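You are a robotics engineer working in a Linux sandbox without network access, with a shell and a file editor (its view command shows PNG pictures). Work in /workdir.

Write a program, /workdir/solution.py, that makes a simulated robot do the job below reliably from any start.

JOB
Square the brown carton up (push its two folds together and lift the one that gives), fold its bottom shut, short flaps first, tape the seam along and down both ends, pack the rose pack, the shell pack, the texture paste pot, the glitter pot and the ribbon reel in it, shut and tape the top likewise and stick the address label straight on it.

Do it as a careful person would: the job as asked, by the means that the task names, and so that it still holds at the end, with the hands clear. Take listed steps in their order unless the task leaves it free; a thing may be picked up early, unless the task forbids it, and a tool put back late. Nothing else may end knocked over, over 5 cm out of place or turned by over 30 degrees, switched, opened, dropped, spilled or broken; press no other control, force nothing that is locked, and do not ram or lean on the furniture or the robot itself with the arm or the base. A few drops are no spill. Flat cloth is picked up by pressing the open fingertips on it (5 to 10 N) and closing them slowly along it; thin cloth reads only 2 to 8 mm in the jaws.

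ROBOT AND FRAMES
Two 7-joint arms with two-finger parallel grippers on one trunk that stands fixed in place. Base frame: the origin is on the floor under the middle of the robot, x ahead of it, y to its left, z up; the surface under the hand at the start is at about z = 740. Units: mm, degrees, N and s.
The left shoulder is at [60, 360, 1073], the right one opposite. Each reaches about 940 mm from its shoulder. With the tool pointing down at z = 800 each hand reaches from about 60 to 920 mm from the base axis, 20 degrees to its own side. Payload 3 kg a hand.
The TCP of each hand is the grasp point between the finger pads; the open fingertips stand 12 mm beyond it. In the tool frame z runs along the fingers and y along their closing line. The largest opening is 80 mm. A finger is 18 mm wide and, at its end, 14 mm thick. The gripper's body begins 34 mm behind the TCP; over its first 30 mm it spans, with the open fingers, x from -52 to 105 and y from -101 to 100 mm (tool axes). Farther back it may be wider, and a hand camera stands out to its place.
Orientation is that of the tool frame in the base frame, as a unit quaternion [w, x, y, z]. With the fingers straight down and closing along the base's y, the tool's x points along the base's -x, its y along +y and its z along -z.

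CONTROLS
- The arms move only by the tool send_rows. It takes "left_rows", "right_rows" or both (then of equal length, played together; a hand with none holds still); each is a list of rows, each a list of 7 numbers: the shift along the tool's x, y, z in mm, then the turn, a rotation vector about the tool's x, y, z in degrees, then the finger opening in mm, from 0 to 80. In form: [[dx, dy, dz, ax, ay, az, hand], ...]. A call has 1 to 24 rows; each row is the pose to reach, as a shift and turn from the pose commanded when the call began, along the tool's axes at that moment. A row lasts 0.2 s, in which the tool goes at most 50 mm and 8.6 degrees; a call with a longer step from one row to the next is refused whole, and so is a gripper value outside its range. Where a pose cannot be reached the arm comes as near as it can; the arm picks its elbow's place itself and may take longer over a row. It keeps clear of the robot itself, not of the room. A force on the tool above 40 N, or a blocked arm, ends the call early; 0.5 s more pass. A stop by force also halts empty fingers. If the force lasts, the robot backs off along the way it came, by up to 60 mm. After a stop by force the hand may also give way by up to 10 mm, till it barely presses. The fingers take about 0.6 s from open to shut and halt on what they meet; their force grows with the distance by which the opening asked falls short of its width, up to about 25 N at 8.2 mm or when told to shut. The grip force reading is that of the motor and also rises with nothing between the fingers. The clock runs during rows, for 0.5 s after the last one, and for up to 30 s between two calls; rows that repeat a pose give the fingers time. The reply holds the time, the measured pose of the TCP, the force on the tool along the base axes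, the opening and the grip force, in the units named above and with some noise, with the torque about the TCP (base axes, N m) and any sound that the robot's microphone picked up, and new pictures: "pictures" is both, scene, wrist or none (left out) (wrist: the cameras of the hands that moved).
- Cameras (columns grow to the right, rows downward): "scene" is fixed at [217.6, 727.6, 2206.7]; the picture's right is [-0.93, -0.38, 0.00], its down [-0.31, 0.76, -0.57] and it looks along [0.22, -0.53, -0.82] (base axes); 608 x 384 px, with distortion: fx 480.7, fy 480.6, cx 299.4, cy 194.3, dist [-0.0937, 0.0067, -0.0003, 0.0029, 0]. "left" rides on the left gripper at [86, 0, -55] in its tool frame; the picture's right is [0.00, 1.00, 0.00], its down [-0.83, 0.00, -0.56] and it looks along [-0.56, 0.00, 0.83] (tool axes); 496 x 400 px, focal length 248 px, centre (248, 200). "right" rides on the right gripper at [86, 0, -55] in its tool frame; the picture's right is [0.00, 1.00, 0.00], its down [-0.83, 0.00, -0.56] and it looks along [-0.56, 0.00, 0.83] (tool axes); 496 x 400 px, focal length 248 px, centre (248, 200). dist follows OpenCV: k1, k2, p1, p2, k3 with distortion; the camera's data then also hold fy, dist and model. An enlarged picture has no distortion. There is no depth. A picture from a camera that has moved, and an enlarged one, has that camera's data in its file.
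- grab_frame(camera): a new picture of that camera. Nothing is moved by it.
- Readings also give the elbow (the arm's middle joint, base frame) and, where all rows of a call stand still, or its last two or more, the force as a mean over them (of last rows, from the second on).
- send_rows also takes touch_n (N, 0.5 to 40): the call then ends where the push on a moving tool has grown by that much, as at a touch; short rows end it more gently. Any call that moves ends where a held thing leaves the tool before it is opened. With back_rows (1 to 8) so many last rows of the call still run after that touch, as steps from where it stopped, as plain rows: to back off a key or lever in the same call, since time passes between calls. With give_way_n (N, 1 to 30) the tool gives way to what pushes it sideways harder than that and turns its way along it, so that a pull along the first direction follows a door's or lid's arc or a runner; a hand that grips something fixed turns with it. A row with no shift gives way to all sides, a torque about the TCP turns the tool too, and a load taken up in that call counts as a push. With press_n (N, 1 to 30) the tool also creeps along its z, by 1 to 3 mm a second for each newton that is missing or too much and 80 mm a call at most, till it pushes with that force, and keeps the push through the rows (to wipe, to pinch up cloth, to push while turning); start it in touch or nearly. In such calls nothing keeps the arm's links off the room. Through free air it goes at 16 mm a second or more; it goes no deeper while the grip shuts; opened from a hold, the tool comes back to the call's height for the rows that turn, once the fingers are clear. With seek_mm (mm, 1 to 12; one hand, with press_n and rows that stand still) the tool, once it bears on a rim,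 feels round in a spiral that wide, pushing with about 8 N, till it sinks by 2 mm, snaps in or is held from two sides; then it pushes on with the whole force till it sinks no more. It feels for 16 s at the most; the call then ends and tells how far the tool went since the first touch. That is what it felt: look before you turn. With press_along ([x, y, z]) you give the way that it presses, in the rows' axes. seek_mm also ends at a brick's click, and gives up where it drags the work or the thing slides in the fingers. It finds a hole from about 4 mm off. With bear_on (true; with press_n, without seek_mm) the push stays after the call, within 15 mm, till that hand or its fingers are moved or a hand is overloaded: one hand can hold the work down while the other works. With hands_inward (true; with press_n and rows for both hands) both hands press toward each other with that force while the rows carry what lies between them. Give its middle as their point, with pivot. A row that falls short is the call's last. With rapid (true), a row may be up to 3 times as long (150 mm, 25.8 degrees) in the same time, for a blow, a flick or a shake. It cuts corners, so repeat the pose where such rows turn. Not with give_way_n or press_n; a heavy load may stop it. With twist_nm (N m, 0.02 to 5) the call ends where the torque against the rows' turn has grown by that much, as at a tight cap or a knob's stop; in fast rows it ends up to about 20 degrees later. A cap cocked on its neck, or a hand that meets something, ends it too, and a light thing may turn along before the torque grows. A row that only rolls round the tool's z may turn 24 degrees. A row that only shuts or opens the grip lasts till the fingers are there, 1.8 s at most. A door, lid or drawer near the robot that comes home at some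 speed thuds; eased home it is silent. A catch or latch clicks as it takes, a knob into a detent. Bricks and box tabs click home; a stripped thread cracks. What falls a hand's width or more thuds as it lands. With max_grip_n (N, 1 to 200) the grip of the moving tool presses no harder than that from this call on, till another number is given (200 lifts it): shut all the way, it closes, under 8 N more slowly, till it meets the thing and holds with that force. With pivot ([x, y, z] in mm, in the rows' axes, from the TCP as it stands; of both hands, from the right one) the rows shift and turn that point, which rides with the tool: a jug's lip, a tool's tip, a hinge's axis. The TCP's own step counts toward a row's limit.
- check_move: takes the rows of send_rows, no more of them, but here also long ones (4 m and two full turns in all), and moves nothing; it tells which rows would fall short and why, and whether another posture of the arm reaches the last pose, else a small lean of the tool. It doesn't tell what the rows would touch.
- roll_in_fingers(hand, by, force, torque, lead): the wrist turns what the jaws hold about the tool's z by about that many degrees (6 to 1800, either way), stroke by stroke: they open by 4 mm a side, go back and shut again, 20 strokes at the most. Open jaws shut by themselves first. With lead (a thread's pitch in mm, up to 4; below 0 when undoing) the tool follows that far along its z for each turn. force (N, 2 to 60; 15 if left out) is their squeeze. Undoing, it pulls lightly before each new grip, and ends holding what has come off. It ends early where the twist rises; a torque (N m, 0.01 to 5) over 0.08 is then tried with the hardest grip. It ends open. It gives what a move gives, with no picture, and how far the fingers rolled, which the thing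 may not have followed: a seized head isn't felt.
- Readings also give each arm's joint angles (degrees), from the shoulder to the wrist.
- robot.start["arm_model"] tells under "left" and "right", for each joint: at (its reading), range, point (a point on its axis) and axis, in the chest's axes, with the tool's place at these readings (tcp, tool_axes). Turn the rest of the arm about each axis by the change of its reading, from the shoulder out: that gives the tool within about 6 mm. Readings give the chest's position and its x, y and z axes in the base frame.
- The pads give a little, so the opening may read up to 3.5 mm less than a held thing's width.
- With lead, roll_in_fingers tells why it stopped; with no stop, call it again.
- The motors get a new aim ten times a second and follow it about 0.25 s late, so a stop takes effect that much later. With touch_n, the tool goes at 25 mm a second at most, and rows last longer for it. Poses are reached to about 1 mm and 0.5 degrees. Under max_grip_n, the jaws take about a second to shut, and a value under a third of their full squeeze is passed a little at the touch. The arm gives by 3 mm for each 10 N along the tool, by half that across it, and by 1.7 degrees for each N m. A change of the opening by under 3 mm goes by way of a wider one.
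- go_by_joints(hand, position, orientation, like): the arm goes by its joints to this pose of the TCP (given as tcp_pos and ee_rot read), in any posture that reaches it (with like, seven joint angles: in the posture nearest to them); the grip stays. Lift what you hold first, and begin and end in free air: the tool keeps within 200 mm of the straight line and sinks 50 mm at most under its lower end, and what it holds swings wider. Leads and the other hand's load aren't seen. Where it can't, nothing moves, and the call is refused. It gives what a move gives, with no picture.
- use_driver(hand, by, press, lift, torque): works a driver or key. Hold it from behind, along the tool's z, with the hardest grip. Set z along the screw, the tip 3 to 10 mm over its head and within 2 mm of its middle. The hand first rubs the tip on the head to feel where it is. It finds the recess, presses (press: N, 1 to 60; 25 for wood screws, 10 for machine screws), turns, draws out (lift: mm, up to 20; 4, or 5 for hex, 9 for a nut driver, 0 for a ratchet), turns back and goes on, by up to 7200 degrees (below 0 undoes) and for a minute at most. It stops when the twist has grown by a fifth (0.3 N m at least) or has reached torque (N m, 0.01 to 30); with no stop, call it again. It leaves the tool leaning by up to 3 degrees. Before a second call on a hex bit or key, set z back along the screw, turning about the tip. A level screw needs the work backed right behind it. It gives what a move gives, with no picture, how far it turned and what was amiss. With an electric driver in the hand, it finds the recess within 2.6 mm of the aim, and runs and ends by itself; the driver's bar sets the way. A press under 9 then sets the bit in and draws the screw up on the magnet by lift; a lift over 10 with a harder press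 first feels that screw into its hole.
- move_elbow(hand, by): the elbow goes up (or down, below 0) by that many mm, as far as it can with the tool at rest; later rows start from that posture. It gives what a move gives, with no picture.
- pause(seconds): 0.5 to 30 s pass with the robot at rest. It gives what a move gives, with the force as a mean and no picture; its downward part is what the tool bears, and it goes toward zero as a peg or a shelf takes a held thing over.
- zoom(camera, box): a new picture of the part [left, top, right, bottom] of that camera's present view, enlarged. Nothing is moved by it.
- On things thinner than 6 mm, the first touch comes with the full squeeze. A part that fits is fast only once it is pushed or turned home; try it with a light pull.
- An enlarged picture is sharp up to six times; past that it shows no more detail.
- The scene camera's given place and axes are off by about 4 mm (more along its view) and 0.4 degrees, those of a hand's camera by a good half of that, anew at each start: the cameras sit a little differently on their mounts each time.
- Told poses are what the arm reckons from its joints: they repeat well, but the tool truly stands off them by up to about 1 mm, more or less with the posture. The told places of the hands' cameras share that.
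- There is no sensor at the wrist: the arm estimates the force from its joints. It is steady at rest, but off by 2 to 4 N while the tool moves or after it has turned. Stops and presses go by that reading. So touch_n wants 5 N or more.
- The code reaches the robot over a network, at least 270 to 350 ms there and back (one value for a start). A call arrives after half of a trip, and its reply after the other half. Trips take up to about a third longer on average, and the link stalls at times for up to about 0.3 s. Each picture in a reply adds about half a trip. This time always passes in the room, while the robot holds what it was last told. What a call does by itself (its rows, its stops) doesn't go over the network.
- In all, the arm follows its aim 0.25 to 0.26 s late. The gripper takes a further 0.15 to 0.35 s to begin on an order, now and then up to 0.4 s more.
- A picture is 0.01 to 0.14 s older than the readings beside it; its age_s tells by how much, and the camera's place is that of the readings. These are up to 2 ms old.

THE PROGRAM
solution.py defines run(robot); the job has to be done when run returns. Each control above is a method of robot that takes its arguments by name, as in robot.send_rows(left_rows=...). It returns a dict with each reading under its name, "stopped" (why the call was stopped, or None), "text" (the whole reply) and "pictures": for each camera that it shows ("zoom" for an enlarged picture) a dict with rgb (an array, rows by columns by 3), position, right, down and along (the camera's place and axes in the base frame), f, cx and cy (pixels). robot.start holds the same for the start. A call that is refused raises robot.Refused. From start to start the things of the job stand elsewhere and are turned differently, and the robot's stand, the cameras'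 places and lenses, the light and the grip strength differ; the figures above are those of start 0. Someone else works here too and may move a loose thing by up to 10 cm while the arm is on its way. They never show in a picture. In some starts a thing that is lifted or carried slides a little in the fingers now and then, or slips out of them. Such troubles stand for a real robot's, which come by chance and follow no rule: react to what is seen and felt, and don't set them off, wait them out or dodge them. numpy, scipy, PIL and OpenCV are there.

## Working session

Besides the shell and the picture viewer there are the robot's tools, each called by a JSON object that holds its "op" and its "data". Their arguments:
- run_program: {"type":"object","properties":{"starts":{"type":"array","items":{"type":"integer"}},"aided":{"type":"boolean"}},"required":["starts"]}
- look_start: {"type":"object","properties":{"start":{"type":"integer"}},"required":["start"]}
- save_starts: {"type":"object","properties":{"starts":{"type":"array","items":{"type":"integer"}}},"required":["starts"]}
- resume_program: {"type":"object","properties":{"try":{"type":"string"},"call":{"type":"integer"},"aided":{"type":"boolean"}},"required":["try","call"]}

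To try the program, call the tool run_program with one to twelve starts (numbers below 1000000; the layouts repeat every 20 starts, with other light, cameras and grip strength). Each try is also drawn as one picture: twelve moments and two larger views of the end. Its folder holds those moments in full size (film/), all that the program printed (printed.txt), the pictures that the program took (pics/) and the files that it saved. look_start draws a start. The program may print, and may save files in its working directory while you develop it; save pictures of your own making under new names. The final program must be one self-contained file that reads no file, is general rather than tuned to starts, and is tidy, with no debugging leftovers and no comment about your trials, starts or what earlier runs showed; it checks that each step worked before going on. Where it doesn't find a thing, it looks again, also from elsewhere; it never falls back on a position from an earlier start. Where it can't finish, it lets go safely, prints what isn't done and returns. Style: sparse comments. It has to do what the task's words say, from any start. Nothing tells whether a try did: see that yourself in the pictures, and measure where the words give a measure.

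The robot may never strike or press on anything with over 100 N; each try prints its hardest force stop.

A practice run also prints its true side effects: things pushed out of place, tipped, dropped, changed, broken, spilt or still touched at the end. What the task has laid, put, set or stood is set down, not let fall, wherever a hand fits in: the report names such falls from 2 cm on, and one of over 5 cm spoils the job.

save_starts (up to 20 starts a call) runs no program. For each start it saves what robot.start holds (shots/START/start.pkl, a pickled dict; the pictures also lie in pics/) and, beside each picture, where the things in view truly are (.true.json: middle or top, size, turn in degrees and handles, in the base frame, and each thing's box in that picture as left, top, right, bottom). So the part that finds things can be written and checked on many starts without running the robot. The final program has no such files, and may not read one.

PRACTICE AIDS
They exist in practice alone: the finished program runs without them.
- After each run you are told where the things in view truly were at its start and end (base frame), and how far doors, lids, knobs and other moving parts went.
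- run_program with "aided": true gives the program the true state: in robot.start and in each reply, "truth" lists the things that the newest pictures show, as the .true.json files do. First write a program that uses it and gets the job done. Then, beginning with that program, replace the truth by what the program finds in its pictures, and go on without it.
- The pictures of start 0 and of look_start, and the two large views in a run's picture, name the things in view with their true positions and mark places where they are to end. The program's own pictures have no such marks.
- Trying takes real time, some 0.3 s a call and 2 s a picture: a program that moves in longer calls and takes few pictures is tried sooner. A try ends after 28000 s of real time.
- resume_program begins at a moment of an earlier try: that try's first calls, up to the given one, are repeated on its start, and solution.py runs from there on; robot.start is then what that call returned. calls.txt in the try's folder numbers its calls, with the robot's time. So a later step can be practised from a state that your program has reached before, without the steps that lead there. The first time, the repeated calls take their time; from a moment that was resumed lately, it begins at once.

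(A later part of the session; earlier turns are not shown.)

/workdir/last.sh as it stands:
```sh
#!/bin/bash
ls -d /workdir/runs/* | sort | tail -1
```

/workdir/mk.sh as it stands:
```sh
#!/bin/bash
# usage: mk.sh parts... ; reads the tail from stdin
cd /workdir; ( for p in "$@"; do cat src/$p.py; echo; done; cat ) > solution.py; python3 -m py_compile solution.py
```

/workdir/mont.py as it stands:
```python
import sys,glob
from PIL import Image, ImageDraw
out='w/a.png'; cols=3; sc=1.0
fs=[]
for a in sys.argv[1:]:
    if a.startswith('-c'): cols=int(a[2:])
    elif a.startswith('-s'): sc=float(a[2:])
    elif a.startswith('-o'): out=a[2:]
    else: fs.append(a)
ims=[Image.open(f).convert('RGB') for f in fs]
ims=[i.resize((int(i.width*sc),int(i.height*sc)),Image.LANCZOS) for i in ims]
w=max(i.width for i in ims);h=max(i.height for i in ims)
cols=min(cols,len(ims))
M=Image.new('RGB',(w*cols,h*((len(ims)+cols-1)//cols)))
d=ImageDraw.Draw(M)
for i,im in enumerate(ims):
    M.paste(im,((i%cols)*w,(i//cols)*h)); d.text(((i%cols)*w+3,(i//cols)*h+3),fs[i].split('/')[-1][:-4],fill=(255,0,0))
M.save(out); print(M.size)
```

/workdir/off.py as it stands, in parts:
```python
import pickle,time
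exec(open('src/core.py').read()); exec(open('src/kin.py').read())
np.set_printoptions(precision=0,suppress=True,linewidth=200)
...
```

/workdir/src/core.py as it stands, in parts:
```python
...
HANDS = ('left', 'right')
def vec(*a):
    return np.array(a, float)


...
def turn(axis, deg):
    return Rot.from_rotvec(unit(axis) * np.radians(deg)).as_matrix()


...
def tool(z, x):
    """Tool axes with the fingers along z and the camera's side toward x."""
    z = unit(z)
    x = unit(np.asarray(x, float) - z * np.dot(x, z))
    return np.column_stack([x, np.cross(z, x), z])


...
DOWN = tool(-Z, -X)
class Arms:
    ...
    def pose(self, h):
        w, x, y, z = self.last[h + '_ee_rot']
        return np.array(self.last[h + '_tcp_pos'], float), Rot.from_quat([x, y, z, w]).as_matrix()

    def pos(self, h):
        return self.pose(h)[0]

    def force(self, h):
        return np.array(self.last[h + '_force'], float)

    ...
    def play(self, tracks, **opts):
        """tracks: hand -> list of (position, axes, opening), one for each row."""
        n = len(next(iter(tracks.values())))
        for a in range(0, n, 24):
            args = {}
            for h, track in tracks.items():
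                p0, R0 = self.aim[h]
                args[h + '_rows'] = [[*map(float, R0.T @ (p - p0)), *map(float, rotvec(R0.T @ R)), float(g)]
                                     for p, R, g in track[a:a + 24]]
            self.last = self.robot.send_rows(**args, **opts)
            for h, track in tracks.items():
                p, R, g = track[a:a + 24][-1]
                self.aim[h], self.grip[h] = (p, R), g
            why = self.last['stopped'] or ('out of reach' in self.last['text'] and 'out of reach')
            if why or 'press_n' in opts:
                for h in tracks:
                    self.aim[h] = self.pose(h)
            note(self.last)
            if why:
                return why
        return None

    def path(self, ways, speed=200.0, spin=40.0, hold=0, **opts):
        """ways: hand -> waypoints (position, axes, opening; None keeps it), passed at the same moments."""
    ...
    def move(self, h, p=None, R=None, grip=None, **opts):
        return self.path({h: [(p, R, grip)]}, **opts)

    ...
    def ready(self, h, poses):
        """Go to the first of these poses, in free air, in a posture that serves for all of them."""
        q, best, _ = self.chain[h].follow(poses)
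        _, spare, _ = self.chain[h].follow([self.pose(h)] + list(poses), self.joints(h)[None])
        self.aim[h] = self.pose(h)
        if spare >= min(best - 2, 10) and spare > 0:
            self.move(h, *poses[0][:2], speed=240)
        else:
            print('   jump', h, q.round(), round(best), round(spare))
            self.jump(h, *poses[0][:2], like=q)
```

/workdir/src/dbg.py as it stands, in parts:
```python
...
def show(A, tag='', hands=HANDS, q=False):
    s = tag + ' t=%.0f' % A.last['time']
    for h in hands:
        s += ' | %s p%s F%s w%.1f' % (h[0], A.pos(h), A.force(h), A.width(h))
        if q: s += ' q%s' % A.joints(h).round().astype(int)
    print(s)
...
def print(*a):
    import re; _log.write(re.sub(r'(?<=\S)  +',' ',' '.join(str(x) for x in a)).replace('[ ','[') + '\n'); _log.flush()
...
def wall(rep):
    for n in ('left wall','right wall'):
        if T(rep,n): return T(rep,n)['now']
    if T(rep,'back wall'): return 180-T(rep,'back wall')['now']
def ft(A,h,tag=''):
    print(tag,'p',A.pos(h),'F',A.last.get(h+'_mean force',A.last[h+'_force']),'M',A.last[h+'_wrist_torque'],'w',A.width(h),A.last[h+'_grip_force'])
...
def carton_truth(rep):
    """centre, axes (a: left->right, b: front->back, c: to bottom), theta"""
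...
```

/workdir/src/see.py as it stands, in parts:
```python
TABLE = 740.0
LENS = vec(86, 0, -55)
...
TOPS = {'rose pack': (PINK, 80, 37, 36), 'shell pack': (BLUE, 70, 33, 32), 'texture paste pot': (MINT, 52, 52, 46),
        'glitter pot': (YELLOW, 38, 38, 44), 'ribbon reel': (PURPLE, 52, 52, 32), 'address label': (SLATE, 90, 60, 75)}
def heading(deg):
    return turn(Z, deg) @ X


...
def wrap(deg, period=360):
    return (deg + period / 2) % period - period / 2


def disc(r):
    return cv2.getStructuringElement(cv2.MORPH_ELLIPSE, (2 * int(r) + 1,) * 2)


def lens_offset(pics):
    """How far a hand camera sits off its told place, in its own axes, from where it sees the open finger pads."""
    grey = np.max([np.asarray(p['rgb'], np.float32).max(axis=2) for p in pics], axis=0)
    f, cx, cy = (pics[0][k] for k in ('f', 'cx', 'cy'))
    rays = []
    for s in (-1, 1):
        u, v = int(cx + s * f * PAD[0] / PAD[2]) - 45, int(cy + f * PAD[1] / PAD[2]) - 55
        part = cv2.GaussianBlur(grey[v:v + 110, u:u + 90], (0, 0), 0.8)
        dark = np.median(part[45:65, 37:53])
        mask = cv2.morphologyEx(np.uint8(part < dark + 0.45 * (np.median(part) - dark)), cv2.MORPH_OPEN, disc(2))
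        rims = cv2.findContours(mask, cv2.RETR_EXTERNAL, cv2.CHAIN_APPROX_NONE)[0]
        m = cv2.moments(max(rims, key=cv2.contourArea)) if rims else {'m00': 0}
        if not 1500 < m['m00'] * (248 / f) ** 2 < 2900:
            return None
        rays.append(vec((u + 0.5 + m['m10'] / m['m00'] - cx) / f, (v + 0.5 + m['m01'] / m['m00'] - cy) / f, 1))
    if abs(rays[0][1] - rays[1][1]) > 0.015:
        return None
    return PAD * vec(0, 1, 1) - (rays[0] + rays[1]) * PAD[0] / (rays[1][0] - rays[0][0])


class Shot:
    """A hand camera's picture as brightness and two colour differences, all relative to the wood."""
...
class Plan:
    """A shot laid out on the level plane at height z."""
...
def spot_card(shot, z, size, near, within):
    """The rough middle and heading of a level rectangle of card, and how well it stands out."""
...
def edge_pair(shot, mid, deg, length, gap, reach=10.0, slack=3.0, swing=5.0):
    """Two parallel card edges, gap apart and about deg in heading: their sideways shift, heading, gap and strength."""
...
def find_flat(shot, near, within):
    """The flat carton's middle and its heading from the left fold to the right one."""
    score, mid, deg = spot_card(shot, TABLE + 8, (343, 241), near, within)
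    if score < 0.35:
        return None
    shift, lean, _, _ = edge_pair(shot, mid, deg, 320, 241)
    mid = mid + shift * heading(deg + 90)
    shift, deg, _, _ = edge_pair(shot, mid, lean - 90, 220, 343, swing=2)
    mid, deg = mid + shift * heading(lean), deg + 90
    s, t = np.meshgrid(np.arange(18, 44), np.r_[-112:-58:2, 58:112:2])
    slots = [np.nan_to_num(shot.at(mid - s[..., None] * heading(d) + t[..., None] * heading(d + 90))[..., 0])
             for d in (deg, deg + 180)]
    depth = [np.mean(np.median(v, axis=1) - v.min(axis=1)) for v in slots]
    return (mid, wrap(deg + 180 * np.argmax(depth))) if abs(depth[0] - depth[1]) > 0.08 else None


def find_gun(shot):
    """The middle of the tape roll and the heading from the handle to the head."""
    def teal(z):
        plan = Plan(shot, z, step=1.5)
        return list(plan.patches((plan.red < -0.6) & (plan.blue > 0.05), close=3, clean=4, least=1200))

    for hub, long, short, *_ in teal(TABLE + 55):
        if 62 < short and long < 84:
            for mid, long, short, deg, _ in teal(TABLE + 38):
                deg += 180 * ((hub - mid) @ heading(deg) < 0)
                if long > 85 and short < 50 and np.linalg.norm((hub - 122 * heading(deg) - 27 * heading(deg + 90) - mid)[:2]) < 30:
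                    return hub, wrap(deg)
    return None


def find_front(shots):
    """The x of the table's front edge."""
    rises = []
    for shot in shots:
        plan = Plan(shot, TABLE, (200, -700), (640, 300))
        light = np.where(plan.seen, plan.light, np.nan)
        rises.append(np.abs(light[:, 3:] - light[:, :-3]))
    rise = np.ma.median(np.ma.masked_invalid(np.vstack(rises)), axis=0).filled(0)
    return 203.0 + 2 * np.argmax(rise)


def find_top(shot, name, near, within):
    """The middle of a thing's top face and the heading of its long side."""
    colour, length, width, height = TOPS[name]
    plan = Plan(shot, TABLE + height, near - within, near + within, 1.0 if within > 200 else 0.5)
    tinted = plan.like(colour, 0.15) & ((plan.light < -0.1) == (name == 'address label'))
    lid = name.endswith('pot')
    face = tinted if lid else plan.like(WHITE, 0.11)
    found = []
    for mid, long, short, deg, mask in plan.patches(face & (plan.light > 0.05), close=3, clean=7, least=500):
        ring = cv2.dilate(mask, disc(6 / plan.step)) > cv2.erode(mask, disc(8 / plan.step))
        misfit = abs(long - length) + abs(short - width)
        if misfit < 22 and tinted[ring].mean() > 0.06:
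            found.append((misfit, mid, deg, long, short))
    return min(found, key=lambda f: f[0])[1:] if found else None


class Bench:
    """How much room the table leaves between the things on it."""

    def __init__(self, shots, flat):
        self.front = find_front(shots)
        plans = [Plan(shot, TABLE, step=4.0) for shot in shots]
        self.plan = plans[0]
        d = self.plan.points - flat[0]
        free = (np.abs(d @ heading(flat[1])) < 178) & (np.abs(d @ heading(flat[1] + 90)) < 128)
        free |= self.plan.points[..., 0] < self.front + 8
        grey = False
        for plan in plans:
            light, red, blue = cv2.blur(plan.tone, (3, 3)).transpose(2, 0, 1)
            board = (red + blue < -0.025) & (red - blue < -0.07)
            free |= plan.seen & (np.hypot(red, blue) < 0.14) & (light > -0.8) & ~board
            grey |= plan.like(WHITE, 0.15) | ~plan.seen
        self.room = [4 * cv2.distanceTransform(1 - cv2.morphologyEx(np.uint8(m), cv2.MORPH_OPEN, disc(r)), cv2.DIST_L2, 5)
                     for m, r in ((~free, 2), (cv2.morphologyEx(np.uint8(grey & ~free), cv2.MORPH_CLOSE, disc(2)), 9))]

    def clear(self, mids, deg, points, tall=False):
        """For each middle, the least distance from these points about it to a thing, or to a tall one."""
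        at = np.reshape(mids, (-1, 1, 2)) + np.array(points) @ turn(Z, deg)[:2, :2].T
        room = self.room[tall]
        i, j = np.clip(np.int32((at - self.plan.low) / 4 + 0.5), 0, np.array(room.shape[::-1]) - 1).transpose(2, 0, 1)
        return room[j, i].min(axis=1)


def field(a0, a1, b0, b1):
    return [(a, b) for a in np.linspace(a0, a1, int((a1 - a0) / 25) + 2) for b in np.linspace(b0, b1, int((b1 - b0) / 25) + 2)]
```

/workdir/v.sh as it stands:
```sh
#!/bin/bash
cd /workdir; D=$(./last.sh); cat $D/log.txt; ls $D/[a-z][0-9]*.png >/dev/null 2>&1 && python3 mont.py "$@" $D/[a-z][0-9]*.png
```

```bash
cd /workdir; python3 - <<'E'
s=open('src/see.py').read()
i=s.index('def find_front'); j=s.index('def find_top')
s=s[:i]+'''def find_front(shot):
    """The x of the table's front edge."""
    plan = Plan(shot, TABLE, (220, -700), (640, 100))
    rise = np.abs(plan.light[:, 3:] - plan.light[:, :-3]) * (plan.seen[:, 3:] & plan.seen[:, :-3])
    return 223.0 + 2 * np.argmax(np.median(rise, axis=0))


'''+s[j:]
i=s.index('class Bench'); j=s.index('def field')
s=s[:i]+'''class Bench:
    """How much room the table leaves between the things on it."""

    def __init__(self, shots, front, flat):
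        self.front = front
        plans = [Plan(shot, TABLE, step=4.0) for shot in shots]
        self.low, points = plans[0].low, plans[0].points
        free = (np.abs((points - flat.mid) @ flat.a) < 180) & (np.abs((points - flat.mid) @ flat.b) < 130)
        free |= points[..., 0] < front + 8
        board = False
        for plan in plans:
            light, red, blue = cv2.blur(plan.tone, (3, 3)).transpose(2, 0, 1)
            board |= (red + blue < -0.02) & (red - blue < -0.05) & (np.hypot(red, blue) < 0.2)
            free |= plan.seen & (np.hypot(red, blue) < 0.14) & (light > -0.8)
        taken = cv2.morphologyEx(np.uint8(~free), cv2.MORPH_OPEN, disc(2))
        taken |= cv2.morphologyEx(np.uint8(~free | board), cv2.MORPH_OPEN, disc(2)) & cv2.dilate(taken, disc(6))
        self.room = 4 * cv2.distanceTransform(1 - taken, cv2.DIST_L2, 5)

    def spots(self, margin):
        return np.array([(x, y) for x in np.arange(max(self.front + margin, 450), 700, 10) for y in range(-440, -120, 8)])

    def clear(self, mids, deg, points):
        """For each middle, the least distance to a thing from these points about it."""
        at = np.reshape(mids, (-1, 1, 2)) + np.array(points) @ turn(Z, deg)[:2, :2].T
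        i, j = np.clip(np.int32((at - self.low) / 4 + 0.5), 0, np.array(self.room.shape[::-1]) - 1).transpose(2, 0, 1)
        return self.room[j, i].min(axis=1)


'''+s[j:]
s=s.replace("return (mid, wrap(deg + 180 * np.argmax(depth))) if","return Place(mid, wrap(deg + 180 * np.argmax(depth)), TABLE) if")
s=s.replace("return hub, wrap(deg)","return Place(hub, wrap(deg), TABLE)")
s=s.replace('''def lens_offset''','''class Place:
    """A level frame: a lies along its heading and b to the left of that."""

    def __init__(self, mid, deg, z, skew=0.0):
        self.mid, self.deg, self.skew = vec(mid[0], mid[1], z), deg, skew
        self.a, self.b = heading(deg), heading(deg + 90)

    def at(self, a=0.0, b=0.0, z=0.0):
        return self.mid + a * self.a + b * self.b + z * Z


def lens_offset''')
s=s.replace('''def find_gun''','''def find_box(shot, near, within, size, sides, ends):
    """The carton seen from above, where its outline lies at these heights along the sides and at the ends."""
    score, mid, deg = spot_card(shot, TABLE + sides, (size[0] * (shot.eye[2] - TABLE - sides) / (shot.eye[2] - TABLE - ends), size[1]), near.mid, within)
    deg = near.deg + wrap(deg - near.deg, 180)
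    shift, lean, width, one = edge_pair(shot, mid, deg, size[0] - 24, size[1], slack=5)
    mid = vec(*(mid + shift * heading(deg + 90))[:2], TABLE + ends)
    shift, deg, length, other = edge_pair(shot, mid, lean - 90, size[1] - 24, size[0], reach=14, swing=9)
    print('     box score %.2f edges %.2f %.2f size %.0f %.0f' % (score, one, other, length, width))
    return Place(mid + shift * heading(lean), lean, TABLE, deg + 90 - lean) if score > 0.3 else None


def find_gun''')
open('src/see.py','w').write(s)
s=open('src/core.py').read()
s=s.replace("        self.aim[h] = self.pose(h)\n        if spare","        self.aim[h] = self.pose(h)\n        if best < 5: print('   TIGHT', h, round(best), poses[0][0])\n        if spare").replace("            print('   jump', h, q.round(), round(best), round(spare))\n","")
open('src/core.py','w').write(s)
E
cat > src/job.py <<'E'

FLAP, CARD = 71.0, 3.5
HALF_LONG, HALF_WIDE = 101.75, 71.75
LONG_HINGE, SHORT_HINGE = 50.7, 46.7
ON_FLAPS, ON_BOTTOM = LONG_HINGE + FLAP, LONG_HINGE + CARD / 2
PEERING = turn(Y, 24) @ DOWN
SIDE = {'left': 1, 'right': -1}


class Stuck(Exception):
    pass


def touch(point, side, tilt, opening=0):
    """The fingertips' lowest edge at point, the camera toward side and the hand leaning that way."""
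    t = np.radians(tilt)
    R = tool(-Z * np.cos(t) - side * np.sin(t), side)
    return point - R @ vec(9 * np.sign(tilt), 0, 12), R, opening


def sin(deg):
    return np.sin(np.radians(deg))


def cos(deg):
    return np.cos(np.radians(deg))


class Packer(Arms):
    def __init__(self, robot):
        super().__init__(robot)
        self.lens = {h: np.zeros(3) for h in HANDS}
        self.wood = {h: None for h in HANDS}

    def picture(self, h):
        return self.robot.grab_frame(camera=h)['pictures'][h]

    def shot(self, h):
        return Shot(self.picture(h), self.width(h), self.lens[h], self.wood[h])

    def rise(self, h, z):
        p, R = self.pose(h)
        if p[2] < z - 5:
            self.move(h, vec(p[0], p[1], z))

    def park(self, h):
        p = vec(430, 110 if h == 'left' else -500, 1120)
        if np.linalg.norm(self.pos(h) - p) > 20:
            self.rise(h, 1060)
            self.ready(h, [(p, DOWN)])

    def peer(self, h, eye, deg=0):
        """A shot straight down from eye."""
        R = turn(Z, deg) @ PEERING
        p = eye - R @ LENS
        self.rise(h, min(p[2], 1060))
        self.grip[h] = 80
        self.ready(h, [(p, R)])
        if self.width(h) < 78:
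            self.move(h, grip=80)
        return self.shot(h)

    def survey(self):
        pics = {h: [self.robot.start['pictures'][h]] for h in HANDS}
        self.path({'left': [(vec(420, 130, 1230), DOWN, 80)], 'right': [(vec(290, -330, 1230), DOWN, 80)]})
        pics['right'].append(self.picture('right'))
        self.move('right', vec(420, -400, 1230))
        shots = []
        for h in HANDS:
            pics[h].append(self.picture(h))
            offset = lens_offset(pics[h])
            self.lens[h] = self.lens[h] if offset is None else offset
            shots.append(Shot(pics[h][-1], 80, self.lens[h]))
            self.wood[h] = shots[-1].wood
        self.box = find_flat(shots[1], vec(650, -250, 0), 300)
        self.gun = self.gun_home = find_gun(shots[1])
        self.bench = Bench(shots, find_front(Shot(pics['right'][1], 80, self.lens['right'])), self.box)
        tops = {name: find_top(shots[0], name, vec(600, 150, 0), 350) for name in TOPS}
        self.tops = {name: top[0] for name, top in tops.items() if top}
        spots = self.bench.spots(112)
        room = self.bench.clear(spots, 0, field(-105, 160, -75, 75) + field(-101, 101, -175, 175))
        mid = spots[np.argmax(np.minimum(room, 25) - 0.1 * np.linalg.norm((spots - (555, -240)) * (1.5, 1), axis=1))]
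        self.station = Place(mid, np.interp(mid[0], (540, 620), (0, -8)), TABLE)

    def see_flat(self):
        self.park('left')
        for dx, height, within in ((0, 400, 130), (-80, 480, 300), (60, 480, 300)):
            flat = find_flat(self.peer('right', self.box.at(z=height) + dx * X), self.box.mid, within)
            if flat:
                self.box = flat
                return flat
        raise Stuck('the flat carton is not to be seen')

    def see_box(self, sides, ends=None, size=(207, 147)):
        """Finds the carton from above; sides and ends are the heights of its outline."""
        for height, within in ((240, 110), (240, 110), (330, 200), (240, 110), (240, 110)):
            box = find_box(self.peer('right', self.box.at(z=sides + height)), self.box, within, size, sides, ends or sides)
            if box:
                moved, self.box = np.linalg.norm(box.mid - self.box.mid), box
                if moved < 35:
                    return box
        raise Stuck('the carton does not look as it should')

    def slide_flat(self):
        """Slides the flat carton to where both hands fit beside its folds, bottom flaps toward the robot."""
        outline = field(-172, 172, -121, 121)
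        need = outline + field(-292, -172, -24, 24) + field(-250, -172, -105, 105) + field(172, 245, -20, 20)
        spots, best = self.bench.spots(82), (-np.inf,)
        for deg in range(-100, -79, 5):
            worth = (np.minimum(self.bench.clear(spots, deg, need), 28) - 0.4 * abs(deg + 90)
                     - 0.06 * np.linalg.norm(spots - (530, -290), axis=1))
            best = max(best, (worth.max(), deg, np.argmax(worth)))
        goal = Place(spots[best[2]], best[1], TABLE)
        for _ in range(7):
            flat = self.see_flat()
            by = wrap(goal.deg - flat.deg)
            if abs(by) < 4 and np.linalg.norm(goal.mid - flat.mid) < 12:
                return
            by, parts = np.clip(by, -110, 110), np.linspace(0.2, 1, 5)
            room = np.min([self.bench.clear(mids, deg, outline) for t in parts for mids, deg in (
                (flat.mid[:2] + (spots - flat.mid[:2]) * t, flat.deg + 0.1 * by * t), (spots, flat.deg + by * (0.1 + 0.8 * t)),
                (spots + (goal.mid[:2] - spots) * t, flat.deg + by * (0.9 + 0.1 * t)))], axis=0)
            via = spots[np.argmax(np.minimum(room, 25) - 0.03 * np.linalg.norm(spots - (flat.mid + goal.mid)[:2] / 2, axis=1))]

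            def on(mid, part, z):
                return touch(Place(mid, flat.deg + by * part, TABLE).at(15, 0, z), heading(180 + by * (part - 0.5)), 0, 80)

            self.ready('right', [on(flat.mid, 0, 90), on(flat.mid, 0, 8), on(via, 0.5, 8), on(goal.mid, 1, 8)])
            self.move('right', *on(flat.mid, 0, 20))
            self.move('right', *on(flat.mid, 0, -2), touch_n=7)
            z = self.pos('right')[2] - TABLE - 12 - 2
            print('   press z', z + 2)
            self.path({'right': [on(flat.mid, 0, z), on(via, 0.1, z), on(via, 0.9, z), on(goal.mid, 1, z)]}, speed=80, spin=25)
            ft(self, 'right')
            self.move('right', *on(goal.mid, 1, 60))
        raise Stuck('the flat carton does not slide into place')

    def square(self):
        flat = self.box

        def stop(tilt, z, back=0):
            return touch(flat.at(-177 - back - 18 * cos(tilt), 0, z), -flat.a, tilt)

        R = tool(-Z * cos(12) - flat.a * sin(12), -flat.b)
        outer = np.sign(R[:, 1] @ flat.a)

        def hook(tip, opening=70):
            return tip - R @ vec(0, outer * opening / 2, 12), R, opening

        def swing(deg):
            return 140 * (flat.a * cos(deg) + Z * sin(deg))

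        self.ready('right', [hook(flat.at(182, 0, 110)), hook(flat.at(182, 0, 6)), hook(flat.at(-70, 0, 110))])
        self.ready('left', [stop(8, 110), stop(8, 0), stop(26, 0)])
        self.path({'left': [stop(8, 60), stop(8, 10)], 'right': [hook(flat.at(182, 0, 60)), hook(flat.at(182, 0, 5.5))]}, speed=100)
        self.move('left', *stop(8, -6), touch_n=7, speed=12)
        floor = self.pos('left')[2] - stop(8, 0)[0][2] + 0.3
        self.move('left', *stop(8, floor))
        if not self.move('right', *hook(flat.at(150, 0, 5.5)), touch_n=7, speed=15):
            raise Stuck('no fold')
        tip = self.pos('right') + R @ vec(0, outer * 35, 12)
        print('   floor', floor, 'fold', (tip - flat.mid) @ flat.a, tip[2])
        crease = tip - swing(0)
        for deg, push in ((0, 14), (3, 15), (7, 14), (12, 12), (25, 8), (45, 5), (62, 4), (77, 3)):
            self.path({'right': [hook(crease + swing(deg) - push * flat.a, np.interp(deg, (12, 62), (70, 40)))],
                       'left': [stop(np.interp(deg, (12, 70), (8, 26)), floor)]}, speed=30, hold=2)
            show(self, str(deg)); peek(self)
        self.move('right', self.aim['right'][0] - swing(77) / 7, touch_n=12, speed=12)
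        show(self, 'down'); peek(self)
        hub = self.pos('right') - swing(77)
        self.move('right', hub + swing(78) * 0.96, hold=1)
        self.move('left', *stop(26, 130, 110), speed=120)
        show(self, 'left'); peek(self)
        for deg in (86, 95, 104, 113, 122, 129, 134):
            self.move('right', hub + swing(deg) * np.interp(deg, (100, 134), (0.96, 0.985)), speed=40, hold=2)
            show(self, str(deg), ['right']); peek(self)
        self.path({'right': [(hub + swing(deg) + Z * 2,) for deg in (125, 115, 105, 95, 85)] + [(hub + swing(80) + Z * 60,)]}, speed=60)
        self.park('left')
        self.box = Place(flat.at(-72), flat.deg, TABLE)
        self.see_box(147, size=(206, 243))

    def tip_over(self, start, end, across, half, first, lift):
        """Clamps the carton between both hands at start and sets it down at end, a quarter turn away from the robot."""
        def clamp(h, point, deg, gap):
            inward = -SIDE[h] * across
            R = turn(across, deg) @ tool(inward * cos(27) - Z * sin(27), Z)
            return point - inward * (half + gap) - R @ vec(9, 0, 12), R, 50

        def both(*ways, **opts):
            return self.path({h: [clamp(h, *w) for w in ways] for h in HANDS}, **opts)

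        last = first + 90
        for h in HANDS[::-1]:
            self.ready(h, [clamp(h, *w) for w in ((vec(*start[:2], 1070), 0, 70), (start, first, 20), (end, last, 0))])
        both((start + 50 * Z, first, 35), (start, first, 15), speed=150)
        both((start, first, -3.5), speed=25, hold=2)
        show(self, 'clamp')
        both(*[(vec(*(start + (end - start) * t)[:2], TABLE + lift), first + 90 * t, -3.5) for t in np.linspace(0, 1, 7)],
             (end + 10 * Z, last, -3.5), speed=100, spin=25)
        show(self, 'turned')
        both((end, last, -3.5), speed=25, hold=1)
        both((end, last, 15), (end + 60 * Z, last / 2, 45), (vec(*end[:2], 1060), 0, 70), speed=150)
        self.park('left')

    def stand_up(self):
        box = self.box
        end = Place((max(box.mid[0], self.bench.front + 95), box.mid[1]), box.deg, TABLE)
        self.tip_over(box.at(-4, -20, 98.5), end.at(0, 25, ON_FLAPS + 20), -box.a, 103.5, -30, 190)
        self.box = end
        self.carry(2 * ON_FLAPS)

    def carry(self, height):
        """Takes the open carton to the station by a long flap."""
        goal = self.station
        for _ in range(4):
            box = self.see_box(height, height - 4)
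            by = wrap(goal.deg - box.deg - 25, 180) + 25
            if abs(by) < 5 and np.linalg.norm(box.mid - goal.mid) < 14:
                self.box = Place(box.mid, goal.deg - by, TABLE, box.skew)
                return

            def pinch(t, z, opening=None):
                now = Place(box.mid + (goal.mid - box.mid) * t, goal.deg - by * (1 - t), TABLE)
                return now.at(0, -HALF_WIDE, height - 15 + z), tool(-Z, -now.a), opening

            self.ready('right', [pinch(0, 70), pinch(0, 0), pinch(0.5, 0), pinch(1, 0)])
            self.move('right', *pinch(0, 0, 60), speed=100)
            self.move('right', grip=0, hold=2)
            self.path({'right': [pinch(t, 12) for t in np.linspace(0, 1, 5)] + [pinch(1, 0)]}, speed=100)
            self.move('right', grip=40, hold=2)
            self.box = goal
        raise Stuck('the carton does not stay in its place')
E
cat >> src/dbg.py <<'E'
def peek(A,tag=''):
    r=A.robot.grab_frame(camera='scene')
    if not r.get('truth'): return
    r=dict(r); r['truth']=list(r['truth'])
    if wall(r) is None: r=A.robot.grab_frame(camera='right')
    tell(r,tag)
def tell(r,tag='',box=None):
    if not r.get('truth') or wall(r) is None: return
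    s=' '.join('%s=%.0f'%(''.join(w[0] if w!='back' else 'k' for w in x['name'].split()[2:-1]),x['now']) for x in sorted(r['truth'],key=lambda x:x['name'][::-1]) if 'flap' in x['name'] and abs(x['now'])>1.5)
    c,R,th=carton_truth(r); az=np.degrees(np.arctan2(R[1,0],R[0,0]))
    print('    ',tag,'true',c.round(),'az %.0f'%az,'up %.2f'%R[2,2],'th %.0f'%th,s.replace('kb=90 lb=90 rb=90 fb=90','B'),'' if box is None else 'ERR %s %.1f skew %.1f'%((box.mid-c)[:2],wrap(box.deg-az,180),box.skew))
E
cat > src/spy.py <<'E'

class Spy(Packer):
    count=0
    def picture(self,h):
        self.rep=self.robot.grab_frame(camera=h); p=self.rep['pictures'][h]; self.count+=1
        pickle.dump(dict(p,truth=self.rep.get('truth'),lens=self.lens[h],wood=self.wood[h],opening=self.width(h),near=getattr(self,'box',None) and self.box.__dict__),open('p%02d.pkl'%self.count,'wb'))
        return p
    def see_flat(self):
        r=super().see_flat(); tell(self.rep,'p%d flat'%self.count,r); return r
    def see_box(self,*a,**k):
        r=super().see_box(*a,**k); tell(self.rep,'p%d'%self.count,r); return r
    def mark(self,name):
        print('==',name,'t=%.1f'%self.last['time'])
        d={k:(('P',v.mid.tolist(),float(v.deg),float(v.skew)) if isinstance(v,Place) else v) for k,v in self.__dict__.items() if k in ('lens','wood','box','gun','gun_home','tops','station','grip')}
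        d['front']=self.bench.front
        pickle.dump(d,open('st_%s.pkl'%name,'wb'))
    def restore(self,b):
        d=pickle.loads(b); self.bench=Bench.__new__(Bench); self.bench.front=d.pop('front')
        for k,v in d.items(): setattr(self,k,Place(v[1],v[2],v[1][2],v[3]) if isinstance(v,tuple) else v)
E
cat > st.sh <<'E'
#!/bin/bash
# usage: st.sh run mark ; prints STATE=... and tells the call number
python3 - $1 $2 <<'P'
import sys,re
d='runs/'+sys.argv[1]; print('STATE=%r'%open(d+'/st_%s.pkl'%sys.argv[2],'rb').read())
t=float(re.search(r'== %s t=([\d.]+)'%sys.argv[2],open(d+'/log.txt').read()).group(1))
print('call',[l.split()[0] for l in open(d+'/calls.txt') if l[0].isdigit() and float(l.split()[1])<=t+.35][-1],file=sys.stderr)
P
E
chmod +x st.sh; ./mk.sh core kin see dbg job spy <<'E'
def run(robot):
    A=Spy(robot); A.survey(); print(A.lens,A.bench.front,A.station.mid)
    for f in ('slide_flat','square','stand_up'): getattr(A,f)(); A.mark(f)
E
```

```text
(no output)
```

{"op": "run_program", "data": {"starts": [14], "aided": true}}

```text
start 14: the program ran to its end; ended at 172 s after 99 calls; force stops 0; side effects: none; picture: runs/033_start14/film.png
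truly, at the start (base frame, mm): rose pack middle [505.0, 277.0, 761.0], turned 84.0 degrees; brown carton inside top [617.0, -85.0, 813.0], turned 170.0 degrees; shell pack middle [518.0, 396.0, 759.0], turned 84.0 degrees; texture paste pot middle [414.0, 266.0, 766.0], turned 84.0 degrees; glitter pot middle [422.0, 346.0, 765.0], turned 84.0 degrees; ribbon reel middle [430.0, 425.0, 759.0], turned 84.0 degrees; address label middle [600.0, 134.0, 815.0], turned -88.0 degrees; order board middle [467.0, 341.0, 743.0], turned 84.0 degrees; brown carton left top flap middle [624.0, -215.0, 748.0], turned to 0.0 degrees (shut 90.0, open 0.0); brown carton left wall middle [638.0, -134.0, 748.0], turned to 2.0 degrees (shut 90.0, open 0.0); brown carton front top flap middle [594.0, -214.0, 742.0], turned to 0.0 degrees (shut 90.0, open 0.0); brown carton left bottom flap middle [653.0, -53.0, 748.0], turned to 0.0 degrees (shut 90.0, open 0.0); carton leaflet middle [851.0, -35.0, 873.0], turned -84.0 degrees; brown carton front bottom flap middle [624.0, -44.0, 742.0], turned to 0.0 degrees (shut 90.0, open 0.0); brown carton back top flap middle [456.0, -189.0, 751.0], turned to 0.0 degrees (shut 90.0, open 0.0); brown carton back wall middle [471.0, -104.0, 751.0], turned to 178.0 degrees (shut 90.0, open 0.0)
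truly, at the end (base frame, mm): brown carton middle [556.0, -312.0, 861.0], turned -2.0 degrees; rose pack middle [505.0, 277.0, 761.0], turned 84.0 degrees; brown carton inside top [558.0, -240.0, 906.0], turned -2.0 degrees; shell pack middle [518.0, 396.0, 759.0], turned 84.0 degrees; texture paste pot middle [414.0, 266.0, 766.0], turned 84.0 degrees; glitter pot middle [422.0, 346.0, 765.0], turned 84.0 degrees; ribbon reel middle [430.0, 425.0, 759.0], turned 84.0 degrees; address label middle [600.0, 134.0, 815.0], turned -88.0 degrees; brown carton right bottom flap middle [669.0, -244.0, 944.0], turned to -0.0 degrees (shut 90.0, open 0.0); brown carton back bottom flap middle [578.0, -170.0, 948.0], turned to 0.0 degrees (shut 90.0, open 0.0); brown carton front bottom flap middle [556.0, -312.0, 948.0], turned to -0.1 degrees (shut 90.0, open 0.0); brown carton left bottom flap middle [465.0, -237.0, 944.0], turned to 0.0 degrees (shut 90.0, open 0.0); brown carton right wall middle [669.0, -244.0, 861.0], turned to 82.5 degrees (shut 90.0, open 0.0); brown carton back wall middle [578.0, -170.0, 861.0], turned to 97.5 degrees (shut 90.0, open 0.0); brown carton left wall middle [465.0, -237.0, 861.0], turned to 82.5 degrees (shut 90.0, open 0.0); brown carton right top flap middle [669.0, -244.0, 779.0], turned to 0.0 degrees (shut 90.0, open 0.0)
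truly, parts that move: brown carton left top flap turns from 90 (shut) to 0 (open) degrees: 0 at the start, 0 to 0 on the way, 0 at the end; brown carton left wall turns from 90 (shut) to 0 (open) degrees: 2 at the start, 2 to 135 on the way, 82.5 at the end; brown carton front top flap turns from 90 (shut) to 0 (open) degrees: 0 at the start, 0 to 0.6 on the way, 0.5 at the end; brown carton left bottom flap turns from 90 (shut) to 0 (open) degrees: 0 at the start, 0 to 0 on the way, 0 at the end; brown carton front bottom flap turns from 90 (shut) to 0 (open) degrees: 0 at the start, -0.1 to 0.1 on the way, -0.1 at the end; brown carton back top flap turns from 90 (shut) to 0 (open) degrees: 0 at the start, 0 to 0 on the way, 0 at the end; brown carton back wall turns from 90 (shut) to 0 (open) degrees: 178 at the start, 45 to 178 on the way, 97.5 at the end; brown carton back bottom flap turns from 90 (shut) to 0 (open) degrees: 0 at the start, 0 to 0 on the way, 0 at the end
```

```bash
cd /workdir; ./v.sh
```

```text
{'left': array([2.7, 0.5, 3.1]), 'right': array([-0. , 2. , -4.1])} 347.0 [559. -240. 740.]
     p4 flat true [540. -116. 746.] az 170 up 0.00 th 2 ERR [-1.6 0.6] -0.4 skew 0.0
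   press z 12.299999999999955
 p [490.5 -254.2 764.3] F [2.0, -2.8, 3.7] M [0.47, -0.07, -0.31] w 80.0 0.0
     p5 flat true [486. -241. 746.] az -102 up -0.00 th 2 ERR [-1. -2.3] 0.0 skew 0.0
   press z 12.399999999999977
 p [490.8 -255.8 764.2] F [-0.9, 0.6, 6.5] M [-0.18, -0.19, -0.16] w 80.0 0.0
     p6 flat true [490. -241. 746.] az -95 up 0.00 th 2 ERR [0.3 -5.4] 0.4 skew 0.0
   press z 12.399999999999977
 p [490.8 -253.8 764.2] F [-0.3, 0.1, 5.7] M [-0.23, 0.1, 0.2] w 80.0 0.1
     p7 flat true [492. -234. 746.] az -91 up 0.00 th 2 ERR [0.8 -5.4] 0.2 skew 0.0
== slide_flat t=55.8
   floor 0.6642252664606076 fold 159.24587513043596 745.3853196125727
0 t=72 | l p[497.5 -43.7 753.4] F[-0.6 16.2 3.2] w0.0 | r p[489.6 -359.3 764.7] F[-0.1 -16.8 1.9] w72.4
      true [493. -223. 746.] az -91 up -0.00 th 2 
3 t=74 | l p[497.7 -43.2 753.4] F[-0.4 17.5 3. ] w0.0 | r p[490.3 -358.5 772.4] F[-0.5 -17.7 2.7] w72.6
      true [493. -223. 750.] az -91 up 0.00 th 2 
7 t=76 | l p[497.5 -42.8 753.5] F[-0.6 17.5 3.7] w0.0 | r p[489.6 -358.1 782.7] F[1.7 -17.1 1.9] w72.4
      true [493. -222. 756.] az -91 up -0.00 th 2 
12 t=79 | l p[497.5 -42.8 753.5] F[-0.6 16.9 3.6] w0.0 | r p[489.2 -357.3 794.2] F[1.1 -14.8 2.4] w72.0
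      true [493. -222. 761.] az -91 up 0.00 th 2 
25 t=81 | l p[497.9 -41.3 753.8] F[-3.2 17.9 2.9] w0.0 | r p[490. -355.9 824.8] F[1.3 -17.7 5.4] w64.4
      true [494. -219. 777.] az -91 up -0.00 th 2 
45 t=84 | l p[496.3 -46.7 754.5] F[-1.2 3.6 1.6] w0.0 | r p[489.4 -332.1 862.4] F[0.8 -4. 1.9] w50.9
      true [493. -206. 797.] az -91 up 0.00 th 49 
62 t=87 | l p[496.1 -46.2 754.9] F[-1. 4. 0.6] w0.0 | r p[490. -304.6 885.3] F[0.9 -2.3 2.5] w40.3
      true [493. -191. 809.] az -91 up 0.00 th 65 
77 t=90 | l p[496.1 -46.8 755. ] F[-1.4 3. 0.2] w0.0 | r p[490.1 -270.5 898.1] F[1.1 -4.3 0.3] w40.5
      true [493. -176. 813.] az -91 up 0.00 th 79 
down t=92 | l p[496.1 -45.9 755.2] F[-1.1 1.4 1.5] w0.0 | r p[490.5 -270.4 896.8] F[-2.2 -1. 4.1] w40.3
      true [493. -175. 812.] az -91 up 0.00 th 79 
left t=96 | l p[497.7 64.6 883.8] F[-1.6 -0.7 -0.9] w0.0 | r p[490.9 -268.1 896.8] F[-3. -2.5 12.5] w40.3
      true [493. -174. 812.] az -91 up -0.00 th 80 
86 t=98 | r p[491.3 -249.9 899.1] F[-0.8 -1. 13.2] w40.1
      true [493. -165. 814.] az -91 up 0.00 th 88 
95 t=101 | r p[491.8 -227.4 898.7] F[-2. -1.1 12.9] w39.7
      true [494. -153. 813.] az -91 up -0.00 th 97 
104 t=103 | r p[491.9 -206.3 895.2] F[-0.1 2.5 9. ] w39.5
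      true [493. -143. 811.] az -91 up -0.00 th 106 
113 t=105 | r p[492.6 -185.5 887.8] F[-2.7 3.1 8.4] w39.5
      true [494. -132. 807.] az -91 up 0.00 th 115 
122 t=107 | r p[492.6 -166. 877.9] F[1.1 2.1 4.8] w39.7
      true [494. -123. 802.] az -91 up 0.00 th 124 
129 t=110 | r p[492.5 -152.3 867.8] F[-0.9 0.6 2.9] w40.1
      true [494. -116. 796.] az -91 up 0.00 th 131 
134 t=112 | r p[492.5 -143.2 861. ] F[-0.7 -0.6 4.2] w40.1
      true [494. -110. 793.] az -91 up -0.00 th 135 
     box score 0.92 edges 0.86 1.33 size 202 242
     p8 true [493. -158. 813.] az -91 up -0.00 th 86 ERR [-0.5 -4.6] 0.1 skew 0.0
== square t=124.7
clamp t=138 | l p[475.5 -39.1 836.3] F[0.7 6.4 7.6] w50.2 | r p[472.5 -275.8 836.2] F[1.3 -1.6 2.3] w50.2
turned t=145 | l p[518.1 -44.5 889.7] F[4.3 10.4 3.5] w50.4 | r p[513.9 -280.8 890.1] F[-0.8 -2.1 4.3] w50.0
     box score 1.34 edges 1.73 1.55 size 206 146
     p9 true [493. -162. 861.] az -91 up 1.00 th 90 ERR [-0.1 -0.5] -0.2 skew -0.5
     box score 1.02 edges 1.14 1.16 size 205 145
     p10 true [567. -241. 861.] az -2 up 1.00 th 82 ERR [-0.5 -0.3] -0.3 skew -7.0
== stand_up t=171.8
```

```bash
cd /workdir; (./st.sh 033_start14 slide_flat; cat <<'E'
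def run(robot):
    self=A=Spy(robot); A.restore(STATE); flat=A.box
    def stop(tilt, z, back=0):
        return touch(flat.at(-177 - back - 18 * cos(tilt), 0, z), -flat.a, tilt)
    R = tool(-Z * cos(12) - flat.a * sin(12), -flat.b)
    outer = np.sign(R[:, 1] @ flat.a)
    def hook(tip, opening=70):
        return tip - R @ vec(0, outer * opening / 2, 12), R, opening
    self.ready('right', [hook(flat.at(182, 0, 110)), hook(flat.at(182, 0, 6)), hook(flat.at(-70, 0, 110))])
    self.ready('left', [stop(8, 110), stop(8, 0), stop(26, 0)])
    for tilt,z in ((8,6.5),(8,8),(8,9.5),(8,11),(20,6.5),(20,8),(20,9.5)):
        self.path({'left':[stop(tilt,20),stop(tilt,0.6)],'right':[hook(flat.at(182,0,30)),hook(flat.at(182,0,z))]},speed=60)
        out='%d %.1f:'%(tilt,z)
        for deg,push in ((0,20),(3,20),(6,20),(9,20)):
            self.move('right',*hook(flat.at(159-push-140+140*cos(deg),0,z+140*sin(deg))),speed=25,hold=1)
            out+=' | z%.1f F%.0f th%.1f'%((A.pos('right')+R@vec(0,outer*35,12))[2]-740,A.force('right')[1],wall(robot.grab_frame(camera='scene')))
        self.path({'right':[hook(flat.at(155,0,z)),hook(flat.at(182,0,z)),hook(flat.at(182,0,40)),hook(flat.at(120,0,40)),hook(flat.at(120,0,9)),hook(flat.at(120,0,40))]},speed=60)
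        print(out,'rest',wall(robot.grab_frame(camera='scene')))
E
) | ./mk.sh core kin see dbg job spy
```

```text
call 33
```

{"op": "resume_program", "data": {"try": "033_start14", "call": 33, "aided": true}}

```text
start 14: the program ran to its end; ended at 180 s after 79 calls; force stops 0; side effects: ck carton left is still touched; picture: runs/034_start14/film.png
truly, at the start (base frame, mm): rose pack middle [505.0, 277.0, 761.0], turned 84.0 degrees; brown carton inside top [617.0, -85.0, 813.0], turned 170.0 degrees; shell pack middle [518.0, 396.0, 759.0], turned 84.0 degrees; texture paste pot middle [414.0, 266.0, 766.0], turned 84.0 degrees; glitter pot middle [422.0, 346.0, 765.0], turned 84.0 degrees; ribbon reel middle [430.0, 425.0, 759.0], turned 84.0 degrees; address label middle [600.0, 134.0, 815.0], turned -88.0 degrees; order board middle [467.0, 341.0, 743.0], turned 84.0 degrees; brown carton left top flap middle [624.0, -215.0, 748.0], turned to 0.0 degrees (shut 90.0, open 0.0); brown carton left wall middle [638.0, -134.0, 748.0], turned to 2.0 degrees (shut 90.0, open 0.0); brown carton front top flap middle [594.0, -214.0, 742.0], turned to 0.0 degrees (shut 90.0, open 0.0); brown carton left bottom flap middle [653.0, -53.0, 748.0], turned to 0.0 degrees (shut 90.0, open 0.0); carton leaflet middle [851.0, -35.0, 873.0], turned -84.0 degrees; brown carton front bottom flap middle [624.0, -44.0, 742.0], turned to 0.0 degrees (shut 90.0, open 0.0); brown carton back top flap middle [456.0, -189.0, 751.0], turned to 0.0 degrees (shut 90.0, open 0.0); brown carton back wall middle [471.0, -104.0, 751.0], turned to 178.0 degrees (shut 90.0, open 0.0)
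truly, at the end (base frame, mm): rose pack middle [505.0, 277.0, 761.0], turned 84.0 degrees; shell pack middle [518.0, 396.0, 759.0], turned 84.0 degrees; texture paste pot middle [414.0, 266.0, 766.0], turned 84.0 degrees; glitter pot middle [422.0, 346.0, 765.0], turned 84.0 degrees; ribbon reel middle [430.0, 425.0, 759.0], turned 84.0 degrees; address label middle [600.0, 134.0, 815.0], turned -88.0 degrees; brown carton back wall middle [491.0, -290.0, 751.0], turned to 178.0 degrees (shut 90.0, open 0.0); brown carton left wall middle [496.0, -120.0, 748.0], turned to 2.0 degrees (shut 90.0, open 0.0); brown carton right bottom flap middle [408.0, -318.0, 744.0], turned to -0.0 degrees (shut 90.0, open 0.0); brown carton back bottom flap middle [405.0, -287.0, 750.0], turned to 0.1 degrees (shut 90.0, open 0.0); brown carton back top flap middle [578.0, -292.0, 751.0], turned to 0.1 degrees (shut 90.0, open 0.0); brown carton left bottom flap middle [413.0, -117.0, 748.0], turned to -0.0 degrees (shut 90.0, open 0.0); brown carton left top flap middle [578.0, -122.0, 748.0], turned to -0.1 degrees (shut 90.0, open 0.0); brown carton front bottom flap middle [409.0, -147.0, 742.0], turned to 0.2 degrees (shut 90.0, open 0.0); brown carton front top flap middle [581.0, -152.0, 742.0], turned to 0.3 degrees (shut 90.0, open 0.0); teal tape gun middle [581.0, -512.0, 769.0], turned -3.0 degrees
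truly, parts that move: brown carton left top flap turns from 90 (shut) to 0 (open) degrees: 0 at the start, -0.1 to 0 on the way, -0.1 at the end; brown carton left wall turns from 90 (shut) to 0 (open) degrees: 2 at the start, 2 to 12.7 on the way, 2 at the end; brown carton front top flap turns from 90 (shut) to 0 (open) degrees: 0 at the start, 0 to 0.3 on the way, 0.3 at the end; brown carton left bottom flap turns from 90 (shut) to 0 (open) degrees: 0 at the start, 0 to 0 on the way, -0 at the end; brown carton front bottom flap turns from 90 (shut) to 0 (open) degrees: 0 at the start, 0 to 0.2 on the way, 0.2 at the end; brown carton back top flap turns from 90 (shut) to 0 (open) degrees: 0 at the start, 0 to 0.1 on the way, 0.1 at the end; brown carton back wall turns from 90 (shut) to 0 (open) degrees: 178 at the start, 167.3 to 178 on the way, 178 at the end; brown carton back bottom flap turns from 90 (shut) to 0 (open) degrees: 0 at the start, 0 to 0.1 on the way, 0.1 at the end
```

```bash
cd /workdir; ./v.sh
```

```text
8 6.5: | z8.8 F-26 th3.0 | z16.1 F-24 th5.9 | z23.9 F-23 th9.0 | z31.2 F-23 th11.9 rest 2.0
8 8.0: | z10.8 F-26 th3.1 | z18.0 F-24 th6.1 | z25.0 F-23 th9.1 | z32.9 F-22 th12.3 rest 2.0
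8 9.5: | z12.2 F-27 th3.0 | z19.7 F-24 th6.1 | z27.1 F-22 th9.2 | z33.9 F-23 th12.1 rest 2.0
8 11.0: | z13.5 F-27 th3.0 | z20.5 F-24 th6.4 | z28.4 F-24 th9.6 | z35.7 F-24 th12.7 rest 2.0
20 6.5: | z7.6 F-20 th2.0 | z15.3 F-14 th2.0 | z22.7 F-16 th2.0 | z30.3 F-17 th2.0 rest 2.0
20 8.0: | z8.8 F-15 th2.0 | z16.5 F-15 th2.1 | z23.8 F-15 th2.1 | z31.4 F-15 th2.1 rest 2.0
20 9.5: | z11.1 F-14 th2.0 | z18.6 F-14 th2.0 | z25.3 F-12 th2.0 | z32.5 F-14 th2.0 rest 2.0
```

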